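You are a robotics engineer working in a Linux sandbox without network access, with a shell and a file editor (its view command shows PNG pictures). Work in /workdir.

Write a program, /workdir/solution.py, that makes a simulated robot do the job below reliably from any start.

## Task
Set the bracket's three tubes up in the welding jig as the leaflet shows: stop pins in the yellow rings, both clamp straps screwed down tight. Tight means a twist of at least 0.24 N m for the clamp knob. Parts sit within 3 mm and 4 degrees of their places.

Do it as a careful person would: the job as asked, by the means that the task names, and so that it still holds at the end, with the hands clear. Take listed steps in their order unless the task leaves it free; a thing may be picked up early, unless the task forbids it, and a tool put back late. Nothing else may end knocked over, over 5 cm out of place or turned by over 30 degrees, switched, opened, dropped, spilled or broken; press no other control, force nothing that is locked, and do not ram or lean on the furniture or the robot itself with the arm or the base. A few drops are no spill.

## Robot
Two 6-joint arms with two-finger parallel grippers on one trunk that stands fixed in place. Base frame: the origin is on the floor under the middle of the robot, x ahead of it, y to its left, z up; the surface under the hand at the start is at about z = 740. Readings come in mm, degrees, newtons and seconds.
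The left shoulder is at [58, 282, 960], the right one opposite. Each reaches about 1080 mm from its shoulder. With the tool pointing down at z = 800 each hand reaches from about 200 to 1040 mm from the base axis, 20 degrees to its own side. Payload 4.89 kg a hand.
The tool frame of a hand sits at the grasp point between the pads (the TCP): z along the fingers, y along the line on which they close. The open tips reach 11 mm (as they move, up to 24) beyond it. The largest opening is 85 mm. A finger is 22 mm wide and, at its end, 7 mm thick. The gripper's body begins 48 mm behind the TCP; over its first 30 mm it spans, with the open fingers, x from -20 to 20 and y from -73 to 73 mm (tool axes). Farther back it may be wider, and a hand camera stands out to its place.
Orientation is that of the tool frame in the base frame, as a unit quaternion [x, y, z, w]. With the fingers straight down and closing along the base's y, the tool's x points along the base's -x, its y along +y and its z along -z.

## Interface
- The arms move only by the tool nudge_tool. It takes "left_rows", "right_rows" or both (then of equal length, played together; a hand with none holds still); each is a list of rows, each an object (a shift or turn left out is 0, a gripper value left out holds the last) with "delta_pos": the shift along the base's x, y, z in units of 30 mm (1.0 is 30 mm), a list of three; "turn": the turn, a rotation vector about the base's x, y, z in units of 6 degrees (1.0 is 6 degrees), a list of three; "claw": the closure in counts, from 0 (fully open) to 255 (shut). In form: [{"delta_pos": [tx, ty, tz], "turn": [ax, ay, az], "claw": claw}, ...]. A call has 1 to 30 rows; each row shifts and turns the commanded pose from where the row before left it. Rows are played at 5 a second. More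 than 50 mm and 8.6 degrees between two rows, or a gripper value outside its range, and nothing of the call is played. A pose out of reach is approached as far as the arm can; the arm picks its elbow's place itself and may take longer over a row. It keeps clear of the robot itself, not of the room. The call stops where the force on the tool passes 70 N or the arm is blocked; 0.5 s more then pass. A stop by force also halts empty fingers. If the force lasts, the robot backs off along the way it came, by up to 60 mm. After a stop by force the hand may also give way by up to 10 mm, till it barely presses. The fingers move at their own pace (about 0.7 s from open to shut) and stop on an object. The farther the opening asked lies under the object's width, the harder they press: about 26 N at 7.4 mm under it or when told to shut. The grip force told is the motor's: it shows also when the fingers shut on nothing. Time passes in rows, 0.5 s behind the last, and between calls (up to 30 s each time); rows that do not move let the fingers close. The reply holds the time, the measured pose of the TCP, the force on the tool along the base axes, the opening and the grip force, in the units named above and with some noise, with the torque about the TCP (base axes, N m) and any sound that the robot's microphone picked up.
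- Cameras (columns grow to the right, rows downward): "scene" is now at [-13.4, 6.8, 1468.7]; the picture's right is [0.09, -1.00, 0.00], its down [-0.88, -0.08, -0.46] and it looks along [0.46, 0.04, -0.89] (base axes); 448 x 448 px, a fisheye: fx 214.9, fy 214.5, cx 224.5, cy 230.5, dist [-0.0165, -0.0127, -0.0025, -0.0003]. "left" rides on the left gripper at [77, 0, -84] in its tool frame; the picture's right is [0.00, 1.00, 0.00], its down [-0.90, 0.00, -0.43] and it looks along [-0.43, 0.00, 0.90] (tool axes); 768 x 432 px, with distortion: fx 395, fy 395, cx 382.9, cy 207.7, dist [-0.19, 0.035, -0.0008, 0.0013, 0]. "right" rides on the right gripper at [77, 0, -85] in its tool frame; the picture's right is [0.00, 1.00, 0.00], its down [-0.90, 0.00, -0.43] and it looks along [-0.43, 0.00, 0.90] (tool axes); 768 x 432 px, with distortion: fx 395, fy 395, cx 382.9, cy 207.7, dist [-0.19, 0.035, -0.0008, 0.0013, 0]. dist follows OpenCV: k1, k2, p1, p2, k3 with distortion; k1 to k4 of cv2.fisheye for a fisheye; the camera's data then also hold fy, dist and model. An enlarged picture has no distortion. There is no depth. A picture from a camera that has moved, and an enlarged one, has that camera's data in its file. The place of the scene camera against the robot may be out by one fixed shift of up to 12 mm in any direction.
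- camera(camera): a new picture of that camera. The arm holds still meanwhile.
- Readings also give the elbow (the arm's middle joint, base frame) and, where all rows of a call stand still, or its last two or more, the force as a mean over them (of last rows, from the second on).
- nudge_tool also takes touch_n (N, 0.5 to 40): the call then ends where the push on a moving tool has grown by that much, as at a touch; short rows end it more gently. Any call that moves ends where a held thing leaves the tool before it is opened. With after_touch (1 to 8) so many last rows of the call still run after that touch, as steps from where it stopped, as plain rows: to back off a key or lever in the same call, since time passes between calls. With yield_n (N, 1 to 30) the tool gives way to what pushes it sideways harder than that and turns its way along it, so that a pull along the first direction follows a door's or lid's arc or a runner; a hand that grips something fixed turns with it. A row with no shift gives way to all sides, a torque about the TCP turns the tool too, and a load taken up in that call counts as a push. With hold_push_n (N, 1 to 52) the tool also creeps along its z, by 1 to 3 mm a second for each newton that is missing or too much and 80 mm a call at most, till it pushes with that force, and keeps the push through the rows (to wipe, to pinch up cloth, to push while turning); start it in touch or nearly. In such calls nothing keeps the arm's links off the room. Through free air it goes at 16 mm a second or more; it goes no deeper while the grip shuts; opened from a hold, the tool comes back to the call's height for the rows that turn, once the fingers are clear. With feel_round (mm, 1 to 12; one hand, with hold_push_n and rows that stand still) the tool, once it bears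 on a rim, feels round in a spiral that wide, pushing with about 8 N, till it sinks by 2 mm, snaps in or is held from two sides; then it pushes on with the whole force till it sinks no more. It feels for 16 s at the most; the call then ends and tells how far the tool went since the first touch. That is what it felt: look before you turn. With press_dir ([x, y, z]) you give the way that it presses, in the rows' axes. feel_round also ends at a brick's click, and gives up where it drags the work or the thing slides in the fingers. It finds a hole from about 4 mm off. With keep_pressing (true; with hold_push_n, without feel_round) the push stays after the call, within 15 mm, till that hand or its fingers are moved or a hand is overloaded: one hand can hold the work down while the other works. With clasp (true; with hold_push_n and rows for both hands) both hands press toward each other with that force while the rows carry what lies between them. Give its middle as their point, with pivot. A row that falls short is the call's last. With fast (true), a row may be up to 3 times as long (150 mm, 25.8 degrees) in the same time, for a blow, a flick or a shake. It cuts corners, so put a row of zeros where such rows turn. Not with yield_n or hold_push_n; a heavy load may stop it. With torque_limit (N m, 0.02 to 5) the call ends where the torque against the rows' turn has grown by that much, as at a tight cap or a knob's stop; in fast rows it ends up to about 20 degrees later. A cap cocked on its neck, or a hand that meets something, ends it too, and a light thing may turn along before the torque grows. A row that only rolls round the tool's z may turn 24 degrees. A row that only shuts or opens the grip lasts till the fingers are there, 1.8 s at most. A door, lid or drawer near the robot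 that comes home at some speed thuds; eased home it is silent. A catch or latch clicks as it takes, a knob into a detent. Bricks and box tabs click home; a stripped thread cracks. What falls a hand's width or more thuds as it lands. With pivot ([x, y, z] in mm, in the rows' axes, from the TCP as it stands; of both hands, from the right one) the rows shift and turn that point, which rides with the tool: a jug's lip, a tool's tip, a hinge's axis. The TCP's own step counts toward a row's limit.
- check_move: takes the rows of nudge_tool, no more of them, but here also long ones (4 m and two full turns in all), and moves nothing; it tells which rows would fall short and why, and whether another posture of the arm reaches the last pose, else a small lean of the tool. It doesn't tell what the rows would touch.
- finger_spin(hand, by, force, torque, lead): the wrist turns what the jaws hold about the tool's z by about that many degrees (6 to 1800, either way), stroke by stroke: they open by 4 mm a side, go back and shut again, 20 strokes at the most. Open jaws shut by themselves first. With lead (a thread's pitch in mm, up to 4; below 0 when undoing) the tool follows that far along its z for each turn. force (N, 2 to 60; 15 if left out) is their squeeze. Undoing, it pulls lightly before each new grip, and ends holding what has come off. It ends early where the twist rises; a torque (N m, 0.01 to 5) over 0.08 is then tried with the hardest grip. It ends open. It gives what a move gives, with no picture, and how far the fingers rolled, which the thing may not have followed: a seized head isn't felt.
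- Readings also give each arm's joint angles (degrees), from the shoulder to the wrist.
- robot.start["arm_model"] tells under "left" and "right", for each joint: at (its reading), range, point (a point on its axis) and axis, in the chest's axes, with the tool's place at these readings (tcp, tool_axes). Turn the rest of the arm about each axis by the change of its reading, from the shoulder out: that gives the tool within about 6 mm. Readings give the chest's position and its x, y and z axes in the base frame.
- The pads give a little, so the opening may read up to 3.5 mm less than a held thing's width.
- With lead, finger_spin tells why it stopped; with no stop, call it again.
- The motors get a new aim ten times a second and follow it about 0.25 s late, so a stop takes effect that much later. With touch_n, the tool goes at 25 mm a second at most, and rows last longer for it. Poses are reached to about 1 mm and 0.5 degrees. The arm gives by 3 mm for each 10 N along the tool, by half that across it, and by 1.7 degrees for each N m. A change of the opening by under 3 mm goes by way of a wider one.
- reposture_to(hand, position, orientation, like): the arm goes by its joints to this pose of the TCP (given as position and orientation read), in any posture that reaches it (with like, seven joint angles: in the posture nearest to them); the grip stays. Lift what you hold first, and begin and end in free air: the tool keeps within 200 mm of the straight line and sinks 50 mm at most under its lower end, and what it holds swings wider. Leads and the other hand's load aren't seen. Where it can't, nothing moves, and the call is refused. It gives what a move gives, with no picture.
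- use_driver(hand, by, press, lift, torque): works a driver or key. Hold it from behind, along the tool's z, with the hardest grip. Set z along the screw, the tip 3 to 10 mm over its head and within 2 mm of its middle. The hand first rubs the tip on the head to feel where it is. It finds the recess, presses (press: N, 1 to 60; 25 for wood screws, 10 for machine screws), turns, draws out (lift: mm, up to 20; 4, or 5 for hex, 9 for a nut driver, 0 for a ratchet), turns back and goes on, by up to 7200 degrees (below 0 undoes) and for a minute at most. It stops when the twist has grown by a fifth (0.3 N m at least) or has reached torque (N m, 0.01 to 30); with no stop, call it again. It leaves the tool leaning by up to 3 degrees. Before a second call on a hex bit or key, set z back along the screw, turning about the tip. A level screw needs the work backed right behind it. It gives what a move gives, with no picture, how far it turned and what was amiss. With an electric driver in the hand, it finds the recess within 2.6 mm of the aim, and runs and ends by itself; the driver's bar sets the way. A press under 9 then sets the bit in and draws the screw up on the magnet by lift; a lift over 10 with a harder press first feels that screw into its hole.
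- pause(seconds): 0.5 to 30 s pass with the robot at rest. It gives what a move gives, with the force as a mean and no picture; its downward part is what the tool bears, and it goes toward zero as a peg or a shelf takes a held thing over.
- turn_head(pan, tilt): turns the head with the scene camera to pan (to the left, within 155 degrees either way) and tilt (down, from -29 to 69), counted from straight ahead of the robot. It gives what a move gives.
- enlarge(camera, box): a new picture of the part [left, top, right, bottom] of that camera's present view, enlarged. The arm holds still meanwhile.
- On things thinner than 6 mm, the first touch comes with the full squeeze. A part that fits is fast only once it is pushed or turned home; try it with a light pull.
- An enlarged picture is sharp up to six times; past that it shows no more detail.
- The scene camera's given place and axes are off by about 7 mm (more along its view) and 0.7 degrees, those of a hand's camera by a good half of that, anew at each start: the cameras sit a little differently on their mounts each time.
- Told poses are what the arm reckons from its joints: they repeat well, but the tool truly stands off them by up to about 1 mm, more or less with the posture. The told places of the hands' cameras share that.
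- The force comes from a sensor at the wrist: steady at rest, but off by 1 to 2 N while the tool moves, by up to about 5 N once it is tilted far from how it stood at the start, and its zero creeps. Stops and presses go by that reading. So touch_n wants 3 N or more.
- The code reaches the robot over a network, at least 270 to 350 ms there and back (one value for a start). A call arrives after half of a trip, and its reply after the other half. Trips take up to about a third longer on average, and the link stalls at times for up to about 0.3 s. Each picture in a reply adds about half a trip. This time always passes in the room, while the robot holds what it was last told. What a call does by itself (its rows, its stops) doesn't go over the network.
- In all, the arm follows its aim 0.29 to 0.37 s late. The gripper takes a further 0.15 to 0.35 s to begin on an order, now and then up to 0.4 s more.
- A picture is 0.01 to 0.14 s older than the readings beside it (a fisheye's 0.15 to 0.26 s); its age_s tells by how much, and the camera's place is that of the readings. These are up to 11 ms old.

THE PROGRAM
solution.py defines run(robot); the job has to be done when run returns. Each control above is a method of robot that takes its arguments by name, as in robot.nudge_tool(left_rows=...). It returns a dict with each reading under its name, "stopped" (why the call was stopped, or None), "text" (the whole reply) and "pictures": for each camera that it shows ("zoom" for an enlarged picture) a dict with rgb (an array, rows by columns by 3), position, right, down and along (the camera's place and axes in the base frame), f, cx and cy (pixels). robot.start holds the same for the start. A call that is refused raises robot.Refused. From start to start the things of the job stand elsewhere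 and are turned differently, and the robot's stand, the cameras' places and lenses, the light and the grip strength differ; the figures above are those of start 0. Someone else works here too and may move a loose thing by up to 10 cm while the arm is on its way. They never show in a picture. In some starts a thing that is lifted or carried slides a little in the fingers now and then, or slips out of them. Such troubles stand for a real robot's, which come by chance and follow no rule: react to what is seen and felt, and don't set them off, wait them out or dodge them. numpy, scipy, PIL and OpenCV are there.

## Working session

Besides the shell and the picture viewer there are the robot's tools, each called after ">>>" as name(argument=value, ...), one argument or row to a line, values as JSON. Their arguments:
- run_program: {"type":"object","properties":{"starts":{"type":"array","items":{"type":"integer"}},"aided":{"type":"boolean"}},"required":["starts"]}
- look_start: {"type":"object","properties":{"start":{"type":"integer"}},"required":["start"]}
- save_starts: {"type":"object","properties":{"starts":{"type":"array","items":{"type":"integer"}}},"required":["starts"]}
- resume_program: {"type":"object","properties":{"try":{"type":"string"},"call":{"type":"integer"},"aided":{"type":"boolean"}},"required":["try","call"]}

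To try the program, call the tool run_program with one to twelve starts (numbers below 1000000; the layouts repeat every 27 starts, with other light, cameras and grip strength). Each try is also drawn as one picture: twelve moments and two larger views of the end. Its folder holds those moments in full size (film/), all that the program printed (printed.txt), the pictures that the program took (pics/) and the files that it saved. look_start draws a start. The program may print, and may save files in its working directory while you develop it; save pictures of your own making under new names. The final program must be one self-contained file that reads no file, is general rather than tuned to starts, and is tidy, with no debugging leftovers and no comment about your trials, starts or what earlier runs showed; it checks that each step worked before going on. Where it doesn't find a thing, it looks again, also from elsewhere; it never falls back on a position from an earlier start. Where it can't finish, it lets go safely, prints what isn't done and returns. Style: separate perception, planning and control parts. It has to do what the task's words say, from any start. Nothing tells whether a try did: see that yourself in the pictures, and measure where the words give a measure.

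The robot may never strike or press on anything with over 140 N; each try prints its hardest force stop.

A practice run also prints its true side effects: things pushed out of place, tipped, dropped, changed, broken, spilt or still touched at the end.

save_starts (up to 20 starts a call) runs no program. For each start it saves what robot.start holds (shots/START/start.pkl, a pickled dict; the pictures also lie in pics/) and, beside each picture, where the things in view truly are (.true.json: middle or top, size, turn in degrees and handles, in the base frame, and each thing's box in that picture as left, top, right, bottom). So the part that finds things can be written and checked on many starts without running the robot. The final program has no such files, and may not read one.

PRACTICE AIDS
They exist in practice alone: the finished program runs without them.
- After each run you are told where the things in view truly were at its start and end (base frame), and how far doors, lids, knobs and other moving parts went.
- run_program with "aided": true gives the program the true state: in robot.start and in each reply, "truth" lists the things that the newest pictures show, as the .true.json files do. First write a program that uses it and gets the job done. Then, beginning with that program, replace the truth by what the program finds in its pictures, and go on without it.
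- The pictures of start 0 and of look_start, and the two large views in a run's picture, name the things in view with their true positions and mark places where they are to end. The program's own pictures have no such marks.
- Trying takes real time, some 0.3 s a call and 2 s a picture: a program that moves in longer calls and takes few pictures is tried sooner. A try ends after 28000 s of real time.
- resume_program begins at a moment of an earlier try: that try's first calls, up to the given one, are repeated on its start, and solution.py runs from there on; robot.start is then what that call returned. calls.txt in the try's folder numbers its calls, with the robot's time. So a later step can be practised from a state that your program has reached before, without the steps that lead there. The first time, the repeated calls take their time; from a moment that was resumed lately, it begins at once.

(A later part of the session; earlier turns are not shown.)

```bash
cd /workdir; cat src/g_job.py
```

```text
# ======================================================================================
# The job
# ======================================================================================


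@dataclass(eq=False)
class Step:
    """A part's place in the jig, and how far aside of it the part is lowered to clear its neighbours."""
    name: str
    kind: Kind
    place: np.ndarray
    aside: tuple = (0, 0, 0)

    def targets(self, jig):
        options = equivalents(self.kind, jig @ self.place)
        if self.kind is LONG:
            options += [(set_on(LONG, frame(pose[:3, 3], turn("y", -lean)[:3, :3] @ pose[:3, :3]), jig[2, 3]), lean)
                        for pose, _ in options for lean in (5, 10, 15)]
        return options


STEPS = [
    Step("stop pin for the long tube", PIN, frame(RINGS[0] + 17.5 * UP)),
    Step("stop pin for the short tube", PIN, frame(RINGS[1] + 17.5 * UP)),
    Step("long tube", LONG, shift(75, -12.5, 12.5) @ turn("z", 90), (-6, -12, 0)),
    Step("short tube", SHORT, shift(-25, 100, 12.5), (-12, -6, 0)),
    Step("brace", BRACE, shift(18.66, 43.66, 12.5) @ turn("z", -45), (-8, -8, 0)),
    Step("stop pin for the brace", PIN, frame(RINGS[2] + 17.5 * UP), (-2, -2, 0)),
    Step("strap on the long tube", STRAP, CLAMPS[0] @ shift(0, 0, 29)),
    Step("strap on the short tube", STRAP, CLAMPS[1] @ shift(0, 0, 29)),
    Step("knob on the long tube's strap", KNOB, CLAMPS[0] @ shift(0, 0, 52)),
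    Step("knob on the short tube's strap", KNOB, CLAMPS[1] @ shift(0, 0, 52)),
]
FREE_HEIGHTS = {PIN: 14.0, STRAP: STUD_TOP - 25, KNOB: STUD_TOP - 40}
SCREWED_DOWN = 7.0
TRIES = 8


class Job:
    def __init__(self, robot):
        link = Link(robot)
        self.arms = {name: Arm(link, name) for name in ("right", "left")}
        self.reach = {name: arm.kinematics for name, arm in self.arms.items()}
        self.arm = self.arms["left"]
        self.scene = Scene(shift(850, 20, 756))
        self.done = {}
        self.last_seen = None

    # ---- getting about

    def travel(self, tool, opening=None):
        arm = self.arm
        load = None if arm.load is None else apply(arm.load.in_hand, arm.load.kind.skin)
        route = plan_route(self.scene, arm.kinematics, arm.pose, tool, max(arm.opening, opening or 0), load)
        if route is None:
            raise Mishap("there is no way past the leaflet")
        arm.follow(route, opening)

    def park(self):
        side = np.sign(self.arm.kinematics.shoulder[1])
        self.travel(moved(FINGERS_DOWN, (560, side * 500, 1080)), WIDEST)

    def use(self, hand):
        """Makes this the working arm; the other waits at its side."""
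        if self.arm.name != hand:
            self.park()
            self.arm = self.arms[hand]
        return self.arm

    # ---- looking

    def find_jig(self):
        for place in ((680, -60, 1120), (660, 60, 1100), (720, -160, 1100), (760, 0, 1060)):
            self.travel(moved(turn("z", 10) @ FINGERS_DOWN, place), WIDEST)
            view = self.arm.look()
            jig = match_holes(view, self.scene.jig, (180, 220), range(-20, 21, 2))
            if len(Sighting.of(view, jig).places) >= 8:
                self.scene = Scene(jig)
                return
        raise Mishap("the jig is not to be seen")

    def calibrate_camera(self):
        """Looks at the jig from five sides to learn how the working arm's camera sits; returns the jig and the views."""
        arm, jig = self.arm, self.scene.jig
        sightings = []
        for tool in calibration_poses(arm.kinematics, jig):
            self.travel(tool, WIDEST)
            sightings.append(Sighting.of(arm.look(), jig))
        sightings = [sighting for sighting in sightings if len(sighting.places) >= 6]
        if len(sightings) < 3:
            raise Mishap(f"the {arm.name} camera does not show the jig well enough")
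        arm.mount, jig = calibrate(sightings, jig)
        views = [sighting.view for sighting in sightings]
        for view in views:
            view.pose = view.told @ arm.mount
        arm.wood = wood_colour(views, jig)
        for view in views:
            view.wood = arm.wood
        return jig, views

    def get_bearings(self):
        self.use("right")
        self.find_jig()
        first, views = self.calibrate_camera()
        self.scene = Scene(first)
        self.use("left")
        second, more = self.calibrate_camera()
        self.scene = Scene(between(first, second, 0.5))
        leaflet = find_leaflet(views + more, self.scene.jig)
        trace("jig", self.scene.jig[:3, 3], first[:3, 3] - second[:3, 3], "leaflet", None if leaflet is None else leaflet[:2, 3])
        if leaflet is not None:
            self.scene.leaflet = LEAFLET.at(leaflet)
        self.search(KINDS, apply(self.scene.jig, (0, 500, 0)), rounds=1)

    def look_over(self, points, distance, across, hand=None):
        """Two views of the points, from either side along `across`."""
        def looks(name):
            plans = [plan_look(self.scene, self.reach[name], self.arms[name].pose, points, side * across - UP, distance)
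                     for side in (0.5, -0.5)]
            return sorted(plans, key=lambda plan: plan[1])

        hands = [hand] if hand else list(self.arms)
        hand = min(hands, key=lambda name: sum(cost for _, cost in looks(name)) + 12 * (name != self.arm.name))
        views = []
        for tool, _ in looks(hand):
            if tool is not None:
                self.use(hand)
                self.travel(tool, WIDEST)
                view = self.arm.look()
                view.pose = self.scene.jig @ inverse(jig_from_here(view, self.scene.jig)) @ view.pose
                views.append(view)
        return views

    def inspect(self, kind, pose, hand=None, aslant=0):
        """Two close views of a part's place, from both its sides."""
        across = turn("z", aslant + (0 if kind.round else heading(pose[:3, 0])))[:3, 1]
        return self.look_over(apply(pose, kind.points), 170 + np.ptp(kind.points[:, 0]) / 5, across, hand)

    def search(self, kinds, near, rounds=2):
        """Looks over the bench piece by piece, from `near` outward, until none of these kinds is missing."""
        centres = apply(self.scene.jig, corners((-90, 150), (-380, 0, 380), [0]))
        centres = sorted(centres, key=lambda centre: norm((centre - near) * [0.3, 1, 0]))
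        for across, centre in product([np.array([0, 0.5, 0]), np.array([0.8, 0.3, 0])][:rounds], centres):
            if not set(kinds) & set(self.scene.missing()):
                return
            refresh(self.look_over(centre + corners((-125, 125), (-210, 210), [0]), 380, across), self.scene)
            trace("search", centre, [(p.kind.name[-5:], p.centre.round().tolist(), round(lean_of(p.kind, p.pose))) for p in self.scene.parts if not p.placed])

    def look_again(self, kind):
        """Finds a part that is no longer where it was: first close by, then all over the bench."""
        near = self.scene.jig[:3, 3] if self.last_seen is None else np.array([*self.last_seen[:2], self.scene.jig[2, 3]])
        if kind in self.scene.missing():
            refresh(self.look_over(near + corners((-90, 90), (-130, 130), [0]), 290, np.array([0, 0.8, 0])), self.scene)
        self.search([kind], near)

    # ---- one step

    def choose(self, step):
        """The loose part that is easiest to bring to the step's place, and the next transfer for it."""
        self.look_again(step.kind)
        options = [(part, plan_move(self.scene, self.reach, part, step.targets(self.scene.jig)))
                   for part in self.scene.parts if part.kind is step.kind and not part.placed]
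        if not options:
            raise Mishap(f"no {step.kind.name} is to be seen")
        return min(options, key=lambda option: np.inf if option[1] is None
                   else option[1].cost + 10 * (not option[1].final) + 2 * (option[1].hand != self.arm.name))

    def pick(self, step):
        """Takes a part for the step in hand; returns the transfer and where the part is to go."""
        part, plan = self.choose(step)
        self.last_seen = part.centre
        refresh(self.inspect(part.kind, part.pose, plan and plan.hand), self.scene)
        if part not in self.scene.parts:
            raise Mishap(f"the {part.kind.name} is no longer where it was")
        plan = plan_move(self.scene, self.reach, part, step.targets(self.scene.jig))
        if plan is None:
            raise Mishap(f"there is no way to grip the {part.kind.name}")
        arm, tool = self.use(plan.hand), plan.source @ plan.hold
        self.travel(tool @ shift(0, 0, -APPROACH), plan.opening)
        match = Fitter([arm.look()], self.scene, part).fit(part.kind, part.pose, [3, 3, 0.5, 0.01, 0.01, 3])
        trace("pick", part.kind.name, part.centre, round(lean_of(part.kind, part.pose)), plan.hand, plan.final, round(plan.cost, 1),
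              "tilt", round(angle_between(tool[:3, 2], -UP)), "corr", match.pose[:3, 3] - part.centre, round(match.share, 2), truth_error(part.kind, match.pose))
        if not match.good or norm(match.pose[:3, 3] - part.centre) > 5:
            raise Mishap(f"the {part.kind.name} has been moved")
        target, tool = plan.target @ inverse(plan.source) @ part.pose, match.pose @ inverse(part.pose) @ tool
        close_in(arm, part.kind, tool)
        close = Fitter([arm.look()], self.scene, part).fit(part.kind, match.pose, [2, 2, 0.5, 0.01, 0.01, 2])
        trace("close", close.good, round(close.share, 2), close.seen, close.pose[:3, 3] - match.pose[:3, 3])
        if close.share < 0.45:
            raise Mishap(f"the {part.kind.name} has been moved")
        self.scene.parts.remove(part)
        take(arm, part.kind, tool, match.pose, part.kind.width - 4 if plan.final else 5)
        return plan, target

    def place(self, step, target):
        load, aside = self.arm.load, self.scene.jig[:3, :3] @ step.aside
        self.travel(load.tool_for(lifted(self.scene, step.kind, moved(target, aside))))
        view = self.arm.look()
        jig, before = jig_from_here(view, self.scene.jig), load.pose
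        match = fit_in_hand(view, self.scene, step.kind, load.pose)
        if match.good:
            load.pose = match.pose
        trace("in hand", match.good, round(match.share, 2), *(np.round(v, 1) for v in difference(before, match.pose)), "jig", jig[:3, 3] - self.scene.jig[:3, 3], truth_error(step.kind, load.pose))
        goal = jig @ inverse(self.scene.jig) @ target
        if step.kind.round:
            goal = frame(goal[:3, 3]) @ turn("z", heading(load.pose[:3, 0]))
        load.settle(lifted(self.scene, step.kind, moved(goal, aside)))
        if step.kind.colour == "steel":
            lay_tube(load, goal, aside, jig)
        else:
            insert(load, goal, aside, FREE_HEIGHTS[step.kind])
        trace("placed", load.pose[:3, 3] - goal[:3, 3], self.arm.reading("wrist_force"))
        let_go(self.arm)

    def put_aside(self, pose):
        load = self.arm.load
        self.travel(load.tool_for(lifted(self.scene, load.kind, pose)))
        set_down(load, pose)
        self.scene.parts.append(Part(load.kind, set_on(load.kind, levelled(load.kind, load.pose), self.scene.jig[2, 3] + BENCH_LEVEL)))
        let_go(self.arm)

    def tighten(self, knob):
        stroke = plan_stroke(self.scene, self.reach, knob)
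        if stroke is None:
            raise Mishap("neither hand can turn the knob")
        arm = self.use(stroke.hand)
        hold = turn("z", (stroke.first + stroke.last) / 2) @ stroke.hold
        self.travel(frame(knob.centre) @ hold @ shift(0, 0, -APPROACH), KNOB.width + 11)
        centre = apply(jig_from_here(arm.look(), self.scene.jig) @ inverse(self.scene.jig), knob.centre)
        close_in(arm, KNOB, frame(centre) @ hold)
        Screwing(arm, stroke, centre).tighten()
        let_go(arm)

    def sits(self, part, place):
        """Whether the pictures show the part at its place; a second pair of them has to confirm a no."""
        for aslant in (0, 50):
            match = fit_in_place(self.inspect(part.kind, place, aslant=aslant), self.scene, part, place)
            offset, rotation = difference(place, match.pose)
            trace("sits", part.kind.name, match.good, round(match.share, 2), offset, rotation, truth_error(part.kind, place))
            if match.good and norm(offset[:2]) < 2.6 and abs(offset[2]) < 3.5 and norm(rotation[:2]) < 6 and (part.kind.round or abs(rotation[2]) < 3):
                return True
        return False

    def do(self, step):
        place = self.scene.jig @ step.place
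        part = next((part for part in self.scene.parts if part.placed and part not in self.done.values()), None)
        if part is None:
            plan, target = self.pick(step)
            if not plan.final:
                self.put_aside(target)
                return
            self.place(step, target)
            part = Part(step.kind, place, placed=True)
            self.scene.parts.append(part)
            self.last_seen = part.centre
            if not self.sits(part, place):
                self.scene.parts.remove(part)
                raise Mishap(f"the {step.name} does not sit in its place")
        if step.kind is KNOB:
            self.tighten(part)
            part.pose = moved(place, -SCREWED_DOWN * UP)
            if not self.sits(part, part.pose):
                raise Mishap(f"the {step.name} is tight but not down on its strap")
        self.done[step] = part

    def recover(self):
        """Gets the working hand empty and clear of things, whatever it was doing."""
        arm, load = self.arm, self.arm.load
        if load is not None:
            self.last_seen = load.pose[:3, 3]
        if load is not None and load.held and not arm.feel(moved(arm.pose, 30 * UP), 15.0):
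            spot = plan_set_down(self.scene, arm.kinematics, Part(load.kind, load.pose), load.in_hand)
            if spot is not None:
                self.put_aside(spot)
                return
            arm.feel(moved(arm.pose, -150 * UP))
        if load is not None or apply(arm.pose, hand_skin(WIDEST)[0])[:, 2].min() < self.scene.jig[2, 3] + CLEAR_LEVEL - 20:
            let_go(arm)

    def attempt(self, action, finished):
        """Repeats an action, clearing up after each mishap, until it is finished or the tries are used up."""
        pending = False
        for _ in range(TRIES):
            try:
                if pending:
                    self.recover()
                pending = False
                if not finished():
                    action()
            except Mishap as mishap:
                print(f"Trouble: {mishap}.")
                pending = True
            if finished() and not pending:
                return True
        return False

    def run(self):
        if self.attempt(self.get_bearings, lambda: bool(self.scene.parts)):
            for step in STEPS:
                trace("==", step.name, self.arm.link.readings["clock"])
                if not self.attempt(partial(self.do, step), lambda: step in self.done):
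                    break
        self.attempt(self.park, lambda: self.arm.pose[2, 3] > 1060)
        undone = [step.name for step in STEPS if step not in self.done]
        print("Not done: " + ", ".join(undone) + "." if undone else "The bracket is set up and both knobs are tight.")


def run(robot):
    Job(robot).run()
```

```bash
cd /workdir; ls dev; ls pics | head; ls runs/018_start6; cat runs/018_start6/printed.txt; cat runs/018_start6/trace.txt | cut -c1-220 | head -220
```

```text
ba.py
base.py
build.py
calls.py
col.py
d1.py
devtail.py
ed.py
exp1.py
exp2.py
exp3.py
exp4.py
exp_base.py
exp_help.py
geo.py
grip.py
jigs.pkl
jigs.py
knob.py
lib.py
m1.png
m2.png
meas.py
models0.py
mont.py
ov.py
p1.py
p2.py
pl.py
q1.py
q2.py
q3.py
q4.py
q5.py
q6.py
reach.py
replay.py
scene0.pkl
scene10.pkl
scene14.pkl
scene24.pkl
scene4.pkl
scene6.pkl
st.py
sum.py
t1.png
t2.png
tile.py
tk.py
tri.py
truths.py
x0.npy
calls.txt
film
film.png
log.pkl
pics
printed.txt
solution.py
trace.txt
views.pkl
Trouble: the stop pin is no longer where it was.
The bracket is set up and both knobs are tight.
[25] jig [813.3  50.2 755.9] [-0.2  0.6  1. ] leaflet [995.3 149.1]
[30] search [723.3 430.2 755.9] [('p pin', [663.0, -36.0, 771.0], 0), ('p pin', [1014.0, -119.0, 771.0], 0), (' knob', [760.0, -344.0, 752.0], 0), (' knob', [845.0, -292.0, 752.0], 0), ('strap', [717.0, -139.0, 744.0], 0
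[36] search [963.3 430.1 755.9] [('p pin', [664.0, -36.0, 771.0], 0), ('p pin', [1014.0, -119.0, 771.0], 0), (' knob', [760.0, -344.0, 752.0], 0), (' knob', [845.0, -293.0, 752.0], 0), ('strap', [718.0, -139.0, 744.0], 0
[40] search [723.3  50.2 755.9] [('p pin', [663.0, -37.0, 771.0], 0), ('p pin', [1014.0, -119.0, 771.0], 0), (' knob', [760.0, -345.0, 752.0], 0), (' knob', [845.0, -293.0, 752.0], 0), ('strap', [717.0, -140.0, 744.0], 0
[44] search [963.3  50.1 755.9] [('p pin', [664.0, -36.0, 771.0], 0), ('p pin', [1014.0, -119.0, 771.0], 0), (' knob', [760.0, -345.0, 752.0], 0), (' knob', [845.0, -293.0, 752.0], 0), ('strap', [717.0, -140.0, 744.0], 0
[48] search [ 723.2 -329.8  755.9] [('p pin', [663.0, -37.0, 771.0], 0), ('p pin', [1014.0, -119.0, 771.0], 0), (' knob', [760.0, -345.0, 752.0], 0), (' knob', [845.0, -293.0, 752.0], 0), ('strap', [717.0, -140.0, 744.0]
[48] == stop pin for the long tube 124.2
[56] pick stop pin [663.3 -36.9 771.4] 0 right True 0.5 tilt 10 corr [ 0.   0.5 -0.1] 0.95 TRUE-this [-0.3 -0.6  0.2] yaw 0 tilt 0
[59] close True 0.96 [36.2 23.8 35.4 18.7] [0.3 0.1 0.2]
[63] in hand True 0.96 [-0.1  0.8  0.2] [-0.1  0.3 -0. ] jig [-0.4  0.4  0.8] TRUE-this [-0.4 -0.7 -0.4] yaw 0 tilt 0
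[67] placed [ 0.1  0.1 -0.6] [ 0.3 -0.2  2.1]
[75] sits stop pin True 0.98 [-0.4  0.1 -1.6] [-0.  -0.   0.1] TRUE-this [-1.3 -0.1  0.1] yaw 0 tilt 0
[75] == stop pin for the short tube 194.2
[81] pick stop pin [1014.  -118.9  771.4] 0 right True 3.8 tilt 30 corr [ 0.9  0.2 -0.1] 0.99 TRUE-this [-0.9 -0.3  0.1] yaw 0 tilt 0
[84] close False 0.81 [37.5 21.7 37.5 22.5] [ 0.2 -0.   0. ]
[88] in hand False 0.57 [0.  0.3 0. ] [ 0. -0.  0.] jig [0.4 0.4 0.6] TRUE-this [-1.3 -0.9  0.2] yaw 0 tilt 1
[92] placed [ 0.2  0.1 -0.5] [0.9 0.  3.5]
[100] sits stop pin True 0.99 [-0.7  0.5 -0.8] [-0.  -0.1  0.1] TRUE-this [-0.3 -0.2  0.1] yaw 0 tilt 0
[100] == long tube 253.0
[108] pick long tube [782.7 266.9 752.4] 0 left True 2.4 tilt 10 corr [-1.2 -0.1  0.2] 1.0 TRUE-this [ 0.5  0.2 -0.1] yaw 0 tilt 0
[111] close True 1.0 [ 0.  96.6  0.  97.7] [ 0.  -0.  -0.8]
[115] in hand True 0.89 [ 0.4 -0.  -0.5] [-0.   0.1 -0.2] jig [ 0.4 -0.4 -0.4] TRUE-this [-0.3 -0.6  0.2] yaw -0 tilt 0
[126] placed [-0.2  0.2  0.3] [ 0.3 -2.9  1. ]
[133] sits long tube True 0.98 [-0.4 -0.4 -0.3] [0.2 1.3 0.2] TRUE-this [-0.3 -0.6  0.1] yaw 0 tilt 0
[133] == short tube 329.9
[140] pick short tube [765.7 508.2 752.4] 0 left True 1.8 tilt 0 corr [ 0.  -0.1  0.2] 1.0 TRUE-this [-0.8 -0.  -0.1] yaw -0 tilt 0
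[143] close True 1.0 [ 0.  98.8  0.  99.3] [-0.1  0.3 -0.6]
[147] in hand True 0.88 [ 0.   0.9 -0.1] [-0.3  0.2 -0.2] jig [ 0.3 -0.3 -0.4] TRUE-this [-0.9 -0.3  0.2] yaw 0 tilt 0
[157] placed [-0.3  0.3  0.8] [ 0.5 -0.3 -1.5]
[164] sits short tube True 0.98 [-0.6 -0.1 -0.7] [-0.7 -0.3 -0.1] TRUE-this [-0.3 -1.2  0.1] yaw 0 tilt 0
[164] == brace 396.1
[170] pick brace [744.2 378.7 752.4] 0 left True 1.8 tilt 0 corr [-0.6 -0.5  0.4] 0.95 TRUE-this [ 0.4 -1.1 -0.3] yaw 0 tilt 0
[173] close True 0.98 [ 0.  67.4 33.7 91.5] [ 0.5 -0.2 -0.5]
[177] in hand True 0.77 [ 0.7  0.5 -0. ] [-0.1  0.3 -0.5] jig [ 0.3 -0.2 -0.6] TRUE-this [-0.7  0.2 -0.6] yaw 1 tilt 0
[187] placed [-0.6  0.2  1.2] [-1.1 -1.3  2.3]
[194] sits brace True 1.0 [-0.2 -0.1 -0.9] [0.  0.5 0.5] TRUE-this [-1.  -0.8  0.1] yaw 0 tilt 0
[194] == stop pin for the brace 455.8
[199] PRINT Trouble: the stop pin is no longer where it was.
[211] pick stop pin [ 863.5 -158.5  752.4] 0 right False 13.1 tilt 0 corr [-0.4  0.2 -0.1] 0.81 TRUE-this [-0.5 -0.7 -0.3] yaw 0 tilt 90
[214] close False 0.71 [37.4 18.5 37.4 23.4] [ 0.1 -0.3 -0.1]
[228] pick stop pin [643.8 -68.5 752.4] 0 right True 11.6 tilt 50 corr [-0.4  0.5 -0.1] 1.0 TRUE-this [ 0.1 -1.  -0.3] yaw 0 tilt 90
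[232] close False 0.83 [37.4 22.6 37.3 21.8] [-0.  -0.1 -0.1]
[236] in hand True 0.97 [ 2.7  2.9 -1.9] [-4.1  4.3  0. ] jig [0.  0.4 0.8] TRUE-this [-1.7 -2.4  0.7] yaw 0 tilt 0
[242] placed [ 0.6  0.1 -0.4] [0.4 1.1 2. ]
[249] sits stop pin True 0.99 [ 0.3  0.1 -1.3] [ 0.  -0.2 -0.1] TRUE-this [-0.3 -0.2  0.1] yaw 0 tilt 0
[249] == strap on the long tube 613.1
[255] pick clamp strap [ 697.  -264.7  753.9] 12 right True 1.4 tilt 12 corr [ 0.2 -0.4 -0.2] 1.0 TRUE-this [-0.1 -0.9 -0.3] yaw -0 tilt 11
[258] close True 1.0 [25.  82.3 24.9 82.4] [ 0.5 -0.  -0. ]
[262] in hand True 1.0 [0.4 0.5 0. ] [0.1 0.1 0.1] jig [-0.4  0.2  1. ] TRUE-this [-0.1 -0.6  0.1] yaw 0 tilt 3
[268] STOP stopped in row 3 (right hand): it sank and bears again, or is held from two sides; the commanded pose is now the measured one
[268] placed [ 1.5 -0.4 -0.8] [-0.1 -0.8  0.1]
[275] sits clamp strap True 0.99 [ 1.1 -0.4 -0.2] [-0.4 -0.2 -0.4] TRUE-this [ 1.2 -1.2  0.1] yaw 0 tilt 0
[275] == strap on the short tube 678.2
[281] pick clamp strap [ 716.7 -139.8  743.9] 0 right True 4.8 tilt 0 corr [-0.   0.5 -0. ] 1.0 TRUE-this [-0.7 -0.7  0.1] yaw 0 tilt 0
[284] close True 1.0 [25.  78.  25.  78.1] [ 0.4  0.1 -0. ]
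[288] in hand True 1.0 [-0.   1.   0.3] [-0.1 -0.  -0.3] jig [-0.   0.8  0.5] TRUE-this [ 0.1 -1.4  0.2] yaw -1 tilt 0
[293] placed [ 0.6 -0.1 -0.2] [-0.1  0.2  1.9]
[300] sits clamp strap True 0.99 [ 0.7 -0.  -0.2] [ 0.1 -0.5 -0.1] TRUE-this [ 0.7 -0.7  0.1] yaw 0 tilt 0
[300] == knob on the long tube's strap 733.9
[307] pick clamp knob [ 844.8 -292.4  751.9] 0 right True 0.0 tilt 0 corr [ 0.7 -0.3 -0. ] 0.97 TRUE-this [-0.5 -0.3  0.1] yaw 0 tilt 0
[310] close True 0.99 [27.5 37.  27.4 25. ] [ 0.2 -0.1  0.1]
[314] in hand True 0.97 [-0.2  0.3 -0.1] [-0.  -0.1 -0.9] jig [-0.4  0.1  0.7] TRUE-this [-0.3 -0.5 -0.1] yaw 0 tilt 1
[317] placed [ 0.3 -1.2 -0.5] [ 0.3 -3.2  1.2]
[324] sits clamp knob True 0.97 [-0.1 -1.   1. ] [ 0.1 -0.5 14.6] TRUE-this [-0.8 -1.2  0.1] yaw 0 tilt 0
[332] turned 220 torque -0.04 220 False F [-3.6 -8.3  1.9] w 34.5 dy 1.6
[333] turned 330 torque -0.04 220 False F [-3.  -0.2 -1.4] w 34.5 dy 1.6
[338] turned 550 torque 0.02 220 False F [-1.8 -9.9 -0.1] w 34.5 dy 1.5
[339] turned 660 torque 0.02 220 False F [-4.6 -3.7  0.2] w 34.5 dy 1.5
[344] turned 880 torque -0.01 220 False F [-3.3 -9.9  3.6] w 34.5 dy 1.2
[345] turned 990 torque 0.02 220 False F [-9.8 -5.9  3.8] w 34.5 dy 1.2
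[350] turned 1210 torque 0.01 220 False F [-3.1 -7.6  3.2] w 34.5 dy 1.8
[351] turned 1320 torque 0.01 220 False F [-1.6 -1.3  1.9] w 34.5 dy 1.8
[356] turned 1540 torque 0.03 220 False F [-0.8 -7.5  0.5] w 34.5 dy 1.3
[357] turned 1650 torque 0.04 220 False F [-1.4 -2.9  0.3] w 34.5 dy 1.3
[362] turned 1870 torque 0.04 220 False F [-3.  -8.7  3.9] w 34.5 dy 1.7
[363] turned 1980 torque 0.05 220 False F [-4.8 -2.6  4.1] w 34.5 dy 1.7
[368] turned 2200 torque 0.09 220 False F [-5.5 -9.3  2. ] w 34.5 dy 1.6
[369] turned 2214 torque -0.22 220 True F [-1.   0.9  0. ] w 34.5 dy 1.6
[370] turned 2219 torque 0.25 5 False F [-7.3 -7.7  4.8] w 34.5 dy 1.6
[371] turned 2224 torque 0.33 5 False F [-5.5 -7.1  4. ] w 34.5 dy 1.6
[372] turned 2229 torque 0.45 5 False F [-7.8 -7.6  5. ] w 34.0 dy 1.6
[379] sits clamp knob True 0.99 [-0.1 -1.   0.4] [ 0.1 -0.4 57.9] TRUE-this [-0.8 -1.2  0.1] yaw 0 tilt 0
[379] == knob on the short tube's strap 997.9
[385] pick clamp knob [ 760.  -344.7  751.9] 0 right True 0.0 tilt 0 corr [ 0.6 -0.2 -0.1] 0.99 TRUE-this [-0.6 -0.1  0.1] yaw 0 tilt 0
[388] close True 0.96 [36.9 28.8 28.7 28.4] [ 0.1 -0.2 -0.1]
[392] in hand True 0.88 [0.  0.3 0.1] [-0.1  0.1 -0.6] jig [0.1 0.6 0.3] TRUE-this [-1.2 -0.9 -0.2] yaw 0 tilt 0
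[394] placed [ 0.1 -0.4  0.1] [-0.3  0.4  0.6]
[401] sits clamp knob True 0.88 [-0.1 -0.2  1.2] [-0.1  0.  30.1] TRUE-this [-0.3 -0.7  0.1] yaw 0 tilt 0
[410] turned 220 torque 0.03 220 False F [-3.5  0.1  1.8] w 35.6 dy 0.5
[411] turned 330 torque -0.02 220 False F [-0.4 -0.9 -1.7] w 35.6 dy 0.5
[416] turned 550 torque 0.02 220 False F [-5.5  0.5  1. ] w 36.1 dy 0.4
[417] turned 660 torque 0.05 220 False F [ 0.  -0.2 -1.4] w 36.1 dy 0.4
[422] turned 880 torque 0.05 220 False F [-1.7  1.4  5.8] w 35.6 dy 0.4
[423] turned 990 torque 0.06 220 False F [-0.2 -0.9  3.4] w 35.6 dy 0.4
[428] turned 1210 torque 0.04 220 False F [-4.  -1.7  1.1] w 35.2 dy 0.6
[429] turned 1320 torque 0.05 220 False F [ 0.3 -1.8 -1. ] w 35.2 dy 0.6
[434] turned 1540 torque 0.03 220 False F [-6.6 -1.6  7. ] w 34.5 dy 0.6
[435] turned 1650 torque 0.04 220 False F [-3.2 -1.2  3.5] w 34.5 dy 0.6
[440] turned 1870 torque 0.02 220 False F [-3.5 -1.2  1.6] w 34.5 dy 0.3
[441] turned 1980 torque 0.05 220 False F [-2.6 -1.7  0.3] w 34.5 dy 0.3
[446] turned 2177 torque -0.13 220 True F [-0.3 -1.7  1.8] w 34.5 dy 0.8
[447] turned 2182 torque 0.13 5 False F [-2.1 -3.6  6.1] w 34.5 dy 0.8
[448] turned 2187 torque 0.20 5 False F [-2.7 -2.5  5.1] w 34.5 dy 0.8
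[449] turned 2192 torque 0.21 5 False F [-1.9 -3.2  5.1] w 34.5 dy 0.8
[450] turned 2197 torque 0.23 5 False F [-3.1 -3.1  6. ] w 34.5 dy 0.8
[451] turned 2202 torque 0.29 5 False F [-4.6 -3.4  5.6] w 34.5 dy 0.8
[452] turned 2207 torque 0.40 5 False F [-3.7 -2.9  5.7] w 34.5 dy 0.8
[453] turned 2212 torque 0.47 5 False F [-2.  -3.   4.8] w 34.0 dy 0.8
[460] sits clamp knob True 0.92 [ 0.1 -0.   0.4] [-0.1 -0.7 63.6] TRUE-this [-0.3 -0.7  0.1] yaw 0 tilt 0
[461] PRINT The bracket is set up and both knobs are tight.
```

View /workdir/start0/pics/000_scene.png

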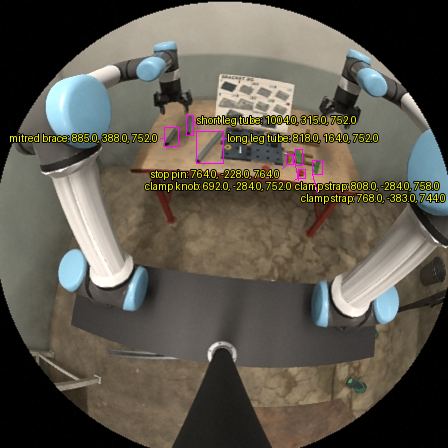

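```bash
cd /workdir; cat dev/knob.py; python dev/knob.py 018 2>&1 | cut -c1-200 | head -150
```

```text
import pickle,sys,glob,re,numpy as np
for d in sorted(glob.glob('/workdir/runs/'+sys.argv[1]+'_start*')):
    s,l=pickle.load(open(d+'/log.pkl','rb')); out=[]; y0=None
    for line in open(d+'/trace.txt'):
        w=line.split()
        if w[1]=='turned' and (w[5]=='5' or w[6]=='True'):
            n,k,r=l[int(w[0][1:-1])-1]; h='left' if 'left_rows' in k else 'right'
            t=min((t for t in r['truth'] if t['name']=='clamp knob'),key=lambda t:np.linalg.norm(np.array(t['centre'])-r[h+'_position']))
            if y0 is None: y0=t['yaw']; t0=int(w[2])
            out.append(f"{int(w[2])-t0}/{(y0-t['yaw']+180)%360-180:.0f}:{w[4]}(w{r[h+'_gripper_width']:.0f},{r[h+'_finger_force']:.0f})")
        elif w[1]=='sits' and out: print(d[-8:],t0,' '.join(out)); out=[]; y0=None
8_start0 2171 0/0:-0.16(w35,26) 5/4:0.17(w35,27) 10/9:0.22(w35,26) 15/14:0.27(w35,25) 20/18:0.33(w35,26) 25/21:0.37(w35,25) 30/22:0.39(w36,26) 35/22:0.25(w36,25) 40/23:0.23(w36,26) 45/23:0.22(w36,26) 
8_start0 2174 0/0:-0.13(w34,26) 5/4:0.17(w34,26) 10/9:0.18(w34,26) 15/14:0.26(w34,26) 20/19:0.18(w34,26) 25/23:0.33(w34,26) 30/28:0.44(w34,26)
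_start11 2174 0/0:-0.16(w36,36) 5/2:0.23(w36,37) 10/5:0.08(w36,37) 15/6:0.24(w36,36) 20/6:0.08(w35,37) 25/8:0.26(w34,36) 30/12:0.34(w34,36) 35/16:0.28(w34,37) 40/20:0.46(w34,36)
_start11 2171 0/0:-0.13(w36,37) 5/4:0.18(w36,37) 10/8:0.17(w36,37) 15/11:0.18(w36,37) 20/11:0.01(w35,37) 25/14:0.23(w34,36) 30/18:0.16(w34,37) 35/23:0.30(w34,36) 40/27:0.43(w34,37)
8_start4 2169 0/0:-0.21(w36,28) 5/4:0.15(w36,27) 10/7:0.22(w36,28) 15/8:0.13(w35,27) 20/8:0.10(w34,26) 25/12:0.27(w34,25) 30/16:0.33(w34,25) 35/20:0.42(w34,25)
8_start4 2175 0/0:-0.15(w36,29) 5/4:0.24(w36,29) 10/7:0.24(w36,28) 15/8:0.25(w36,28) 20/8:0.17(w35,29) 25/8:0.07(w35,29) 30/12:0.24(w34,29) 35/16:0.32(w34,28) 40/20:0.35(w34,28) 45/25:0.45(w34,29)
8_start6 2214 0/0:-0.22(w34,42) 5/3:0.25(w34,42) 10/7:0.33(w34,42) 15/12:0.45(w34,42)
8_start6 2177 0/0:-0.13(w34,38) 5/5:0.13(w34,38) 10/9:0.20(w34,38) 15/14:0.21(w34,37) 20/19:0.23(w34,38) 25/23:0.29(w34,38) 30/28:0.40(w34,38) 35/32:0.47(w34,39)
```

```bash
cd /workdir; cat dev/sum.py dev/calls.py dev/ed.py dev/lib.py; ls runs/018_start6/film; python dev/calls.py 018_start6 366 374 text | cut -c1-900
```

```text
"""short digest of runs: anomalies only"""
import sys,glob,re,pickle,numpy as np
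for d in sorted(glob.glob('/workdir/runs/'+sys.argv[1]+'_start*')):
    print('=====',d.split('/')[-1]); L=open(d+'/trace.txt').read().splitlines(); tq=[]; Fm=0
    def vec(s): return [np.array([float(x) for x in m.split()]) for m in re.findall(r'\[([-\d. e+]+)\]',s)[1:]]
    for l in L:
        w=l.split(); show=False
        if len(w)<2: continue
        if w[1] in('PRINT','STOP') : show=True
        elif w[1]=='pick': v=vec(l); show=' False ' in l or not re.search(r'\] 0 (left|right)',l) or np.linalg.norm(v[1])>2 or (len(v)>2 and np.linalg.norm(v[2])>2.5) or float(re.search(r'corr \[.*?\] ([\d.]+)',l)[1])<0.8
        elif w[1]=='close': show=float(w[3])<0.8
        elif w[1]=='in': v=vec(l); show=w[3]!='True' or float(w[4])<0.75 or np.linalg.norm(v[0])>2 or np.linalg.norm(v[1])>2 or np.linalg.norm(v[2])>1.5 or (len(v)>3 and np.linalg.norm(v[3][:2])>1.6)
        elif w[1]=='placed': v=vec(l); show=np.linalg.norm(v[0])>2
        elif w[1]=='sits': v=vec(l); show=' False ' in l or float(re.search(r'(True|False) ([\d.]+)',l)[2])<0.8 or np.linalg.norm(v[0][:2])>1.8 or abs(v[0][2])>2.4
        elif w[1]=='turned':
            Fm=max(Fm,np.linalg.norm(vec(l)[0]))
            if w[5]=='5' or w[6]=='True': tq.append(f"{w[2]}:{w[4]}" if w[6]=='True' else w[4])
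        elif w[1] not in('==','jig','search','sits'): show=True
        if w[1]=='sits' and tq: print('   screw',' '.join(tq),'Fmax',round(Fm)); tq=[]; Fm=0
        if show: print(l[:210].replace('; the commanded pose is now the measured one',''))
import pickle,sys,numpy as np
np.set_printoptions(suppress=True,precision=1,linewidth=250)
s,l=pickle.load(open('/workdir/runs/'+sys.argv[1]+'/log.pkl','rb')); a,b=int(sys.argv[2]),int(sys.argv[3])
last={}
for i,(n,k,r) in enumerate(l,1):
    if n=='camera':
        if a<=i<=b: print(i,'camera',k)
        continue
    h='left' if 'left_rows' in k or k.get('hand')=='left' else 'right'
    p=np.array(r[h+'_position'])
    if a<=i<=b:
        rows=k.get(h+'_rows',[]); d=sum((np.array(x.get('delta_pos',[0,0,0]))*30 for x in rows),np.zeros(3)); t=sum((np.array(x.get('turn',[0,0,0]))*6 for x in rows),np.zeros(3))
        print(i,h[0],n[:5],len(rows),'cmd',d,t,{x:y for x,y in k.items() if 'rows' not in x},[x['claw'] for x in rows if 'claw' in x][:1],'got',p-last.get(h,p),'at',p,'F',r[h+'_wrist_force'],'T',r[h+'_torque'],'w',r[h+'_gripper_width'],'j6',r[h+'_joint angles'][-1],(r['stopped'] or '')[:60].replace('stopped in ',''))
        if 'text' in sys.argv: print('     ',r['text'][:600])
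    for h in ('left','right'): last[h]=np.array(r[h+'_position'])
def sub(p,*pairs):
    p='/workdir/src/'+p; s=open(p).read()
    for a,b in zip(pairs[::2],pairs[1::2]):
        assert s.count(a)==1,(p,s.count(a),a)
        s=s.replace(a,b)
    open(p,'w').write(s)
import sys,pickle,json,glob,time,os
for f in sorted(glob.glob('/workdir/src/*.py')): exec(compile(open(f).read(),f,'exec'))
np.set_printoptions(suppress=True,linewidth=200,precision=1)
WOOD={}
def load(s,n):
    d=f'/workdir/runs/014_start{s}/'; p=pickle.load(open(d+n+'.pkl','rb')); m,j=pickle.load(open(d+'info.pkl','rb'))['left' if n[0]=='l' else 'right']
    v=View(p,m,p['tool'],p['opening']); k=(s,n[0])
    if k not in WOOD:
        WOOD[k]=None; WOOD[k]=wood_colour([load(s,n[0]+'c%d'%i)[0] for i in range(5)],j)
    v.wood=WOOD[k]
    return v,j,p
def wire(im,v,solid,col=(0,255,255),sc=1,off=(0,0)):
    P=solid.points; D=np.abs(P@solid.planes[:,:3].T+solid.planes[:,3])<0.02
    for i in range(len(P)):
        for k in range(i):
            if (D[i]&D[k]).sum()>=2:
                X=P[i]+np.linspace(0,1,12)[:,None]*(P[k]-P[i])
                if (((X-v.eye)@v.pose[:3,2])<10).any(): continue
                q=(v.project(X)+0.5-off)*sc-0.5
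                cv2.polylines(im,[np.round(q*16).astype(np.int32)],False,col,1,cv2.LINE_AA,4)
def big(v,sc=2): return cv2.resize(v.rgb[:,:,::-1],None,fx=sc,fy=sc,interpolation=cv2.INTER_CUBIC)
def tile(ims,nc,out='/workdir/dev/t1.png'):
    H=max(i.shape[0] for i in ims); W=max(i.shape[1] for i in ims); nr=-(-len(ims)//nc); T=np.zeros((H*nr,W*nc,3),np.uint8)
    for k,i in enumerate(ims): T[k//nc*H:k//nc*H+i.shape[0],k%nc*W:k%nc*W+i.shape[1]]=i if i.ndim==3 else i[...,None]
    cv2.imwrite(out,T)
NAMES={'stop pin':PIN,'clamp knob':KNOB,'clamp strap':STRAP,'long leg tube':LONG,'short leg tube':SHORT,'mitred brace':BRACE}
def true_pose(t):
    k=NAMES[t['name']]; c=np.array(t['centre'],float)
    if 'foot_top_z' in t and not t['tilt']: c[2]=np.mean(t['foot_top_z'])
    P=frame(c)@turn('z',t['yaw'])
    if k is PIN: P=P@shift(0,0,7)
    return k,P
def sil(v,solids,pose=np.eye(4)):
    m=np.zeros(v.rgb.shape[:2],np.uint8)
    for s in solids:
        X=apply(pose,s.skin(30) if norm(s.high-s.low)>60 else s.points)
        if (((X-v.eye)@v.pose[:3,2])<10).any(): continue
        cv2.fillConvexPoly(m,cv2.convexHull(np.round(v.project(X)).astype(np.int32)),1)
    return m
def draw(im,v,kind,pose,sc=1,col=(255,0,255)):
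    P,N,_=silhouette(kind,pose,v); q=(v.project(P)+0.5)*sc-0.5
    for x in q[v.inside(v.project(P))]: cv2.circle(im,tuple(np.round(x*16).astype(int).tolist()),10,col,-1,cv2.LINE_AA,4)
def err(part,truth):
    c=[(t,*true_pose(t)) for t in truth if NAMES.get(t['name']) is part.kind]
    X=apply(part.pose,(0,0,-7)) if part.kind is PIN else part.centre
    t,k,P=min(c,key=lambda e:norm(np.array(e[0]['centre'])-X)); ctr=np.array(t['centre'],float); ctr[2]=np.mean(t['foot_top_z'])
    lean=angle_between(part.pose[:3,2],UP); dy=wrapped(heading(part.pose[:3,0])-t['yaw']+18*(k is KNOB),{PIN:1e-9,KNOB:72,BRACE:360}.get(k,180))
    return f"{k.name[-5:]} {X-ctr} dyaw {dy:.1f} lean {lean:.0f}/{t['tilt']}"
def trace(*a): print(*a)
def truth_error(*a): return ''
BYNAME={k.name:k for k in KINDS}
class Run:
    def __init__(s,d):
        s.d=d if d[0]=='/' else '/workdir/runs/'+d; s.info=pickle.load(open(s.d+'/views.pkl','rb'))
        s.pics=[f for f in sorted(glob.glob(s.d+'/pics/*.png')) if '/000_' not in f]
        s.calls=[i['call'] for i in s.info]
    def view(s,call):
        n=s.calls.index(call); i=s.info[n]; v=View.__new__(View)
        v.rgb=cv2.imread(s.pics[n])[:,:,::-1].copy()
        for k in ("told","pose","focal","centre","distortion","size","tool","opening","wood"): setattr(v,k,i[k])
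        v.info=i
        return v
    def scene(s,call):
        i=s.info[s.calls.index(call)]; sc=Scene(i['jig']); sc.leaflet=Solid(i['leaflet']); sc.parts=[Part(BYNAME[n],p.copy(),pl) for n,p,pl in i['parts']]
        return sc
    def before(s,call,n=2): return [c for c in s.calls if c<=call][-n:]
00_0s.png
01_35s.png
02_74s.png
03_121s.png
04_193s.png
05_278s.png
06_433s.png
07_606s.png
08_794s.png
09_937s.png
10_1097s.png
11_1263s.png
366 r nudge 13 cmd [0. 0. 0.] [ 0.   0.  94.3] {} [] got [0.  0.  0.1] at [850.3 -55.7 824.3] F [0.3, 0.1, -0.4] T [-0.02, 0.04, 0.0] w 46.5 j6 -164.5 
      clock: 966.4
left_position: [560.8, 500.7, 1080.2]
left_orientation: [0.004, 1.0, 0.004, 0.0]
left_wrist_force: [-0.1, -0.9, 0.7]
left_torque: [0.11, -0.02, -0.01]
left_gripper_width: 85.1
left_finger_force: 0.0
left_joint angles: [-24.2, 0.3, 0.0, 99.0, 99.5, 90.5, -24.6]
left_elbow: [64.9, 413.9, 1384.9]
right_position: [850.3, -55.7, 824.3]
right_orientation: [1.0, 0.003, 0.0, -0.002]
right_wrist_force: [0.3, 0.1, -0.4]
right_torque: [-0.02, 0.04, 0.0]
right_gripper_width: 46.5
right_finger_force: 0.0
right_joint angles: [15.9, 62.7, 0.0, 40.4, 103.1, 89.8, -164.5]
right_elbow: [420.9, -309
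367 r nudge 1 cmd [0. 0. 0.] [0. 0. 0.] {} [255] got [ 0.  -1.6  0.7] at [850.3 -57.3 825. ] F [-0.5, -2.5, 0.7] T [-0.15, -0.01, 0.0] w 35.2 j6 -164.3 
      clock: 968.6
left_position: [560.7, 500.7, 1080.2]
left_orientation: [0.004, 1.0, 0.005, 0.0]
left_wrist_force: [-0.6, -1.0, 1.3]
left_mean force: [-0.26, -0.96, 0.89]
left_torque: [0.13, -0.08, -0.02]
left_gripper_width: 85.1
left_finger_force: 0.1
left_joint angles: [-24.2, 0.3, 0.0, 99.0, 99.5, 90.5, -24.6]
left_elbow: [64.9, 413.9, 1384.9]
right_position: [850.3, -57.3, 825.0]
right_orientation: [1.0, 0.002, 0.0, 0.001]
right_wrist_force: [-0.5, -2.5, 0.7]
right_mean force: [-0.27, -2.14, 0.54]
right_torque: [-0.15, -0.01, 0.0]
right_gripper_width: 35.2
right_finger_force: 42.2
right_joint
368 r nudge 29 cmd [ 1.1  1.3 -0.8] [   0.    0. -220.] {'torque_limit': 0.15} [] got [ 0.3  0.2 -0.9] at [850.6 -57.1 824.1] F [-5.5, -9.3, 2.0] T [0.03, -0.06, 0.1] w 34.5 j6 55.6 
      clock: 979.0
left_position: [560.6, 500.5, 1080.4]
left_orientation: [0.004, 1.0, 0.005, 0.0]
left_wrist_force: [-0.3, -0.3, 1.1]
left_torque: [0.04, -0.05, -0.02]
left_gripper_width: 85.1
left_finger_force: 0.1
left_joint angles: [-24.2, 0.3, 0.0, 99.0, 99.5, 90.5, -24.6]
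left_elbow: [64.9, 413.9, 1384.9]
right_position: [850.6, -57.1, 824.1]
right_orientation: [0.34, 0.94, -0.003, -0.001]
right_wrist_force: [-5.5, -9.3, 2.0]
right_torque: [0.03, -0.06, 0.1]
right_gripper_width: 34.5
right_finger_force: 41.9
right_joint angles: [15.9, 63.1, 0.0, 39.6, 102.3, 90.3, 55.6]
right_elbow: [422.0, -
369 r nudge 15 cmd [-0.2 -2.7 -0.4] [   0.    0. -110.] {'torque_limit': 0.15} [] got [ 0.1 -0.1 -0.1] at [850.7 -57.2 824. ] F [-1.0, 0.9, 0.0] T [-0.11, -0.24, -0.22] w 34.5 j6 70.2 row 3 (right hand): the torque grew by the amount
      clock: 980.6
left_position: [560.7, 500.9, 1080.2]
left_orientation: [0.004, 1.0, 0.004, 0.0]
left_wrist_force: [0.2, -0.9, 0.7]
left_torque: [0.11, 0.03, -0.02]
left_gripper_width: 85.1
left_finger_force: 0.1
left_joint angles: [-24.2, 0.3, 0.0, 99.0, 99.5, 90.5, -24.6]
left_elbow: [64.9, 413.9, 1384.9]
right_position: [850.7, -57.2, 824.0]
right_orientation: [0.457, 0.889, -0.004, -0.001]
right_wrist_force: [-1.0, 0.9, 0.0]
right_torque: [-0.11, -0.24, -0.22]
right_gripper_width: 34.5
right_finger_force: 42.0
right_joint angles: [15.9, 63.1, 0.0, 39.5, 102.1, 90.3, 70.2]
right_elbow: [423.1,
370 r nudge 2 cmd [ 1.2  2.4 -1.9] [ 0.3 -0.3 -5. ] {} [] got [0. 0. 0.] at [850.7 -57.2 824. ] F [-7.3, -7.7, 4.8] T [-0.08, 0.14, 0.26] w 34.5 j6 73.8 
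      clock: 982.0
left_position: [560.5, 500.6, 1080.4]
left_orientation: [0.004, 1.0, 0.005, 0.0]
left_wrist_force: [0.0, -1.3, 0.7]
left_torque: [0.17, 0.0, -0.02]
left_gripper_width: 85.1
left_finger_force: 0.1
left_joint angles: [-24.2, 0.3, 0.0, 99.0, 99.5, 90.5, -24.6]
left_elbow: [64.9, 413.9, 1384.9]
right_position: [850.7, -57.2, 824.0]
right_orientation: [0.485, 0.875, -0.005, -0.001]
right_wrist_force: [-7.3, -7.7, 4.8]
right_torque: [-0.08, 0.14, 0.26]
right_gripper_width: 34.5
right_finger_force: 41.7
right_joint angles: [15.9, 63.1, 0.0, 39.4, 102.2, 90.3, 73.8]
right_elbow: [423.1, -
371 r nudge 2 cmd [ 0.1 -0.1 -0. ] [ 0.  0. -5.] {} [] got [ 0.   0.  -0.1] at [850.7 -57.2 823.9] F [-5.5, -7.1, 4.0] T [-0.34, 0.18, 0.34] w 34.5 j6 78.5 
      clock: 983.4
left_position: [560.5, 500.6, 1080.4]
left_orientation: [0.004, 1.0, 0.005, 0.0]
left_wrist_force: [0.2, -1.7, 0.6]
left_torque: [0.22, 0.03, 0.0]
left_gripper_width: 85.1
left_finger_force: 0.0
left_joint angles: [-24.2, 0.3, 0.0, 99.0, 99.5, 90.5, -24.6]
left_elbow: [64.9, 413.9, 1384.9]
right_position: [850.7, -57.2, 823.9]
right_orientation: [0.52, 0.854, -0.003, -0.002]
right_wrist_force: [-5.5, -7.1, 4.0]
right_torque: [-0.34, 0.18, 0.34]
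right_gripper_width: 34.5
right_finger_force: 41.7
right_joint angles: [15.8, 63.1, 0.0, 39.6, 102.3, 90.1, 78.5]
right_elbow: [423.1, -31
372 r nudge 2 cmd [ 0.1 -0.1 -0. ] [ 0.  0. -5.] {} [] got [0.  0.1 0. ] at [850.7 -57.1 823.9] F [-7.8, -7.6, 5.0] T [-0.13, 0.01, 0.46] w 34.0 j6 83.6 
      clock: 984.7
left_position: [560.5, 500.5, 1080.4]
left_orientation: [0.004, 1.0, 0.005, 0.0]
left_wrist_force: [0.4, -0.9, 0.8]
left_torque: [0.11, 0.05, -0.01]
left_gripper_width: 85.1
left_finger_force: 0.0
left_joint angles: [-24.2, 0.3, 0.0, 99.0, 99.5, 90.5, -24.6]
left_elbow: [64.9, 413.9, 1384.9]
right_position: [850.7, -57.1, 823.9]
right_orientation: [0.558, 0.83, -0.005, -0.001]
right_wrist_force: [-7.8, -7.6, 5.0]
right_torque: [-0.13, 0.01, 0.46]
right_gripper_width: 34.0
right_finger_force: 41.6
right_joint angles: [15.8, 63.2, 0.0, 39.3, 102.0, 90.2, 83.6]
right_elbow: [423.0, -
373 r nudge 1 cmd [0. 0. 0.] [0. 0. 0.] {} [126] got [ 0.  -0.1 -0.1] at [850.7 -57.2 823.8] F [-0.4, -0.1, -0.3] T [0.01, -0.06, 0.01] w 43.2 j6 83.8 
      clock: 987.6
left_position: [560.8, 500.7, 1080.2]
left_orientation: [0.004, 1.0, 0.004, 0.0]
left_wrist_force: [0.3, -0.3, 1.3]
left_mean force: [0.14, -0.47, 1.38]
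left_torque: [0.02, 0.04, -0.01]
left_gripper_width: 85.1
left_finger_force: 0.1
left_joint angles: [-24.2, 0.3, 0.0, 99.0, 99.5, 90.5, -24.6]
left_elbow: [64.9, 413.9, 1384.9]
right_position: [850.7, -57.2, 823.8]
right_orientation: [0.558, 0.83, -0.005, -0.002]
right_wrist_force: [-0.4, -0.1, -0.3]
right_mean force: [-0.42, -0.28, -0.3]
right_torque: [0.01, -0.06, 0.01]
right_gripper_width: 43.2
right_finger_force: 0.1
right_joi
374 r nudge 7 cmd [-1.1 -2.  26.7] [-0.3  0.5  1.6] {'touch_n': 10.0} [] got [-0.4  0.2 25.1] at [850.3 -57.  848.9] F [-0.2, -0.5, -0.8] T [0.06, -0.06, 0.01] w 43.2 j6 82.8 
      clock: 990.0
left_position: [560.8, 500.8, 1080.2]
left_orientation: [0.004, 1.0, 0.004, 0.0]
left_wrist_force: [-0.2, -0.4, 1.0]
left_torque: [0.03, -0.03, 0.0]
left_gripper_width: 85.1
left_finger_force: 0.1
left_joint angles: [-24.2, 0.3, 0.0, 99.0, 99.5, 90.5, -24.6]
left_elbow: [64.9, 413.9, 1384.9]
right_position: [850.3, -57.0, 848.9]
right_orientation: [0.552, 0.834, -0.005, -0.001]
right_wrist_force: [-0.2, -0.5, -0.8]
right_torque: [0.06, -0.06, 0.01]
right_gripper_width: 43.2
right_finger_force: 0.0
right_joint angles: [15.9, 62.1, 0.0, 37.8, 99.4, 90.3, 82.8]
right_elbow: [419.0, -
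```

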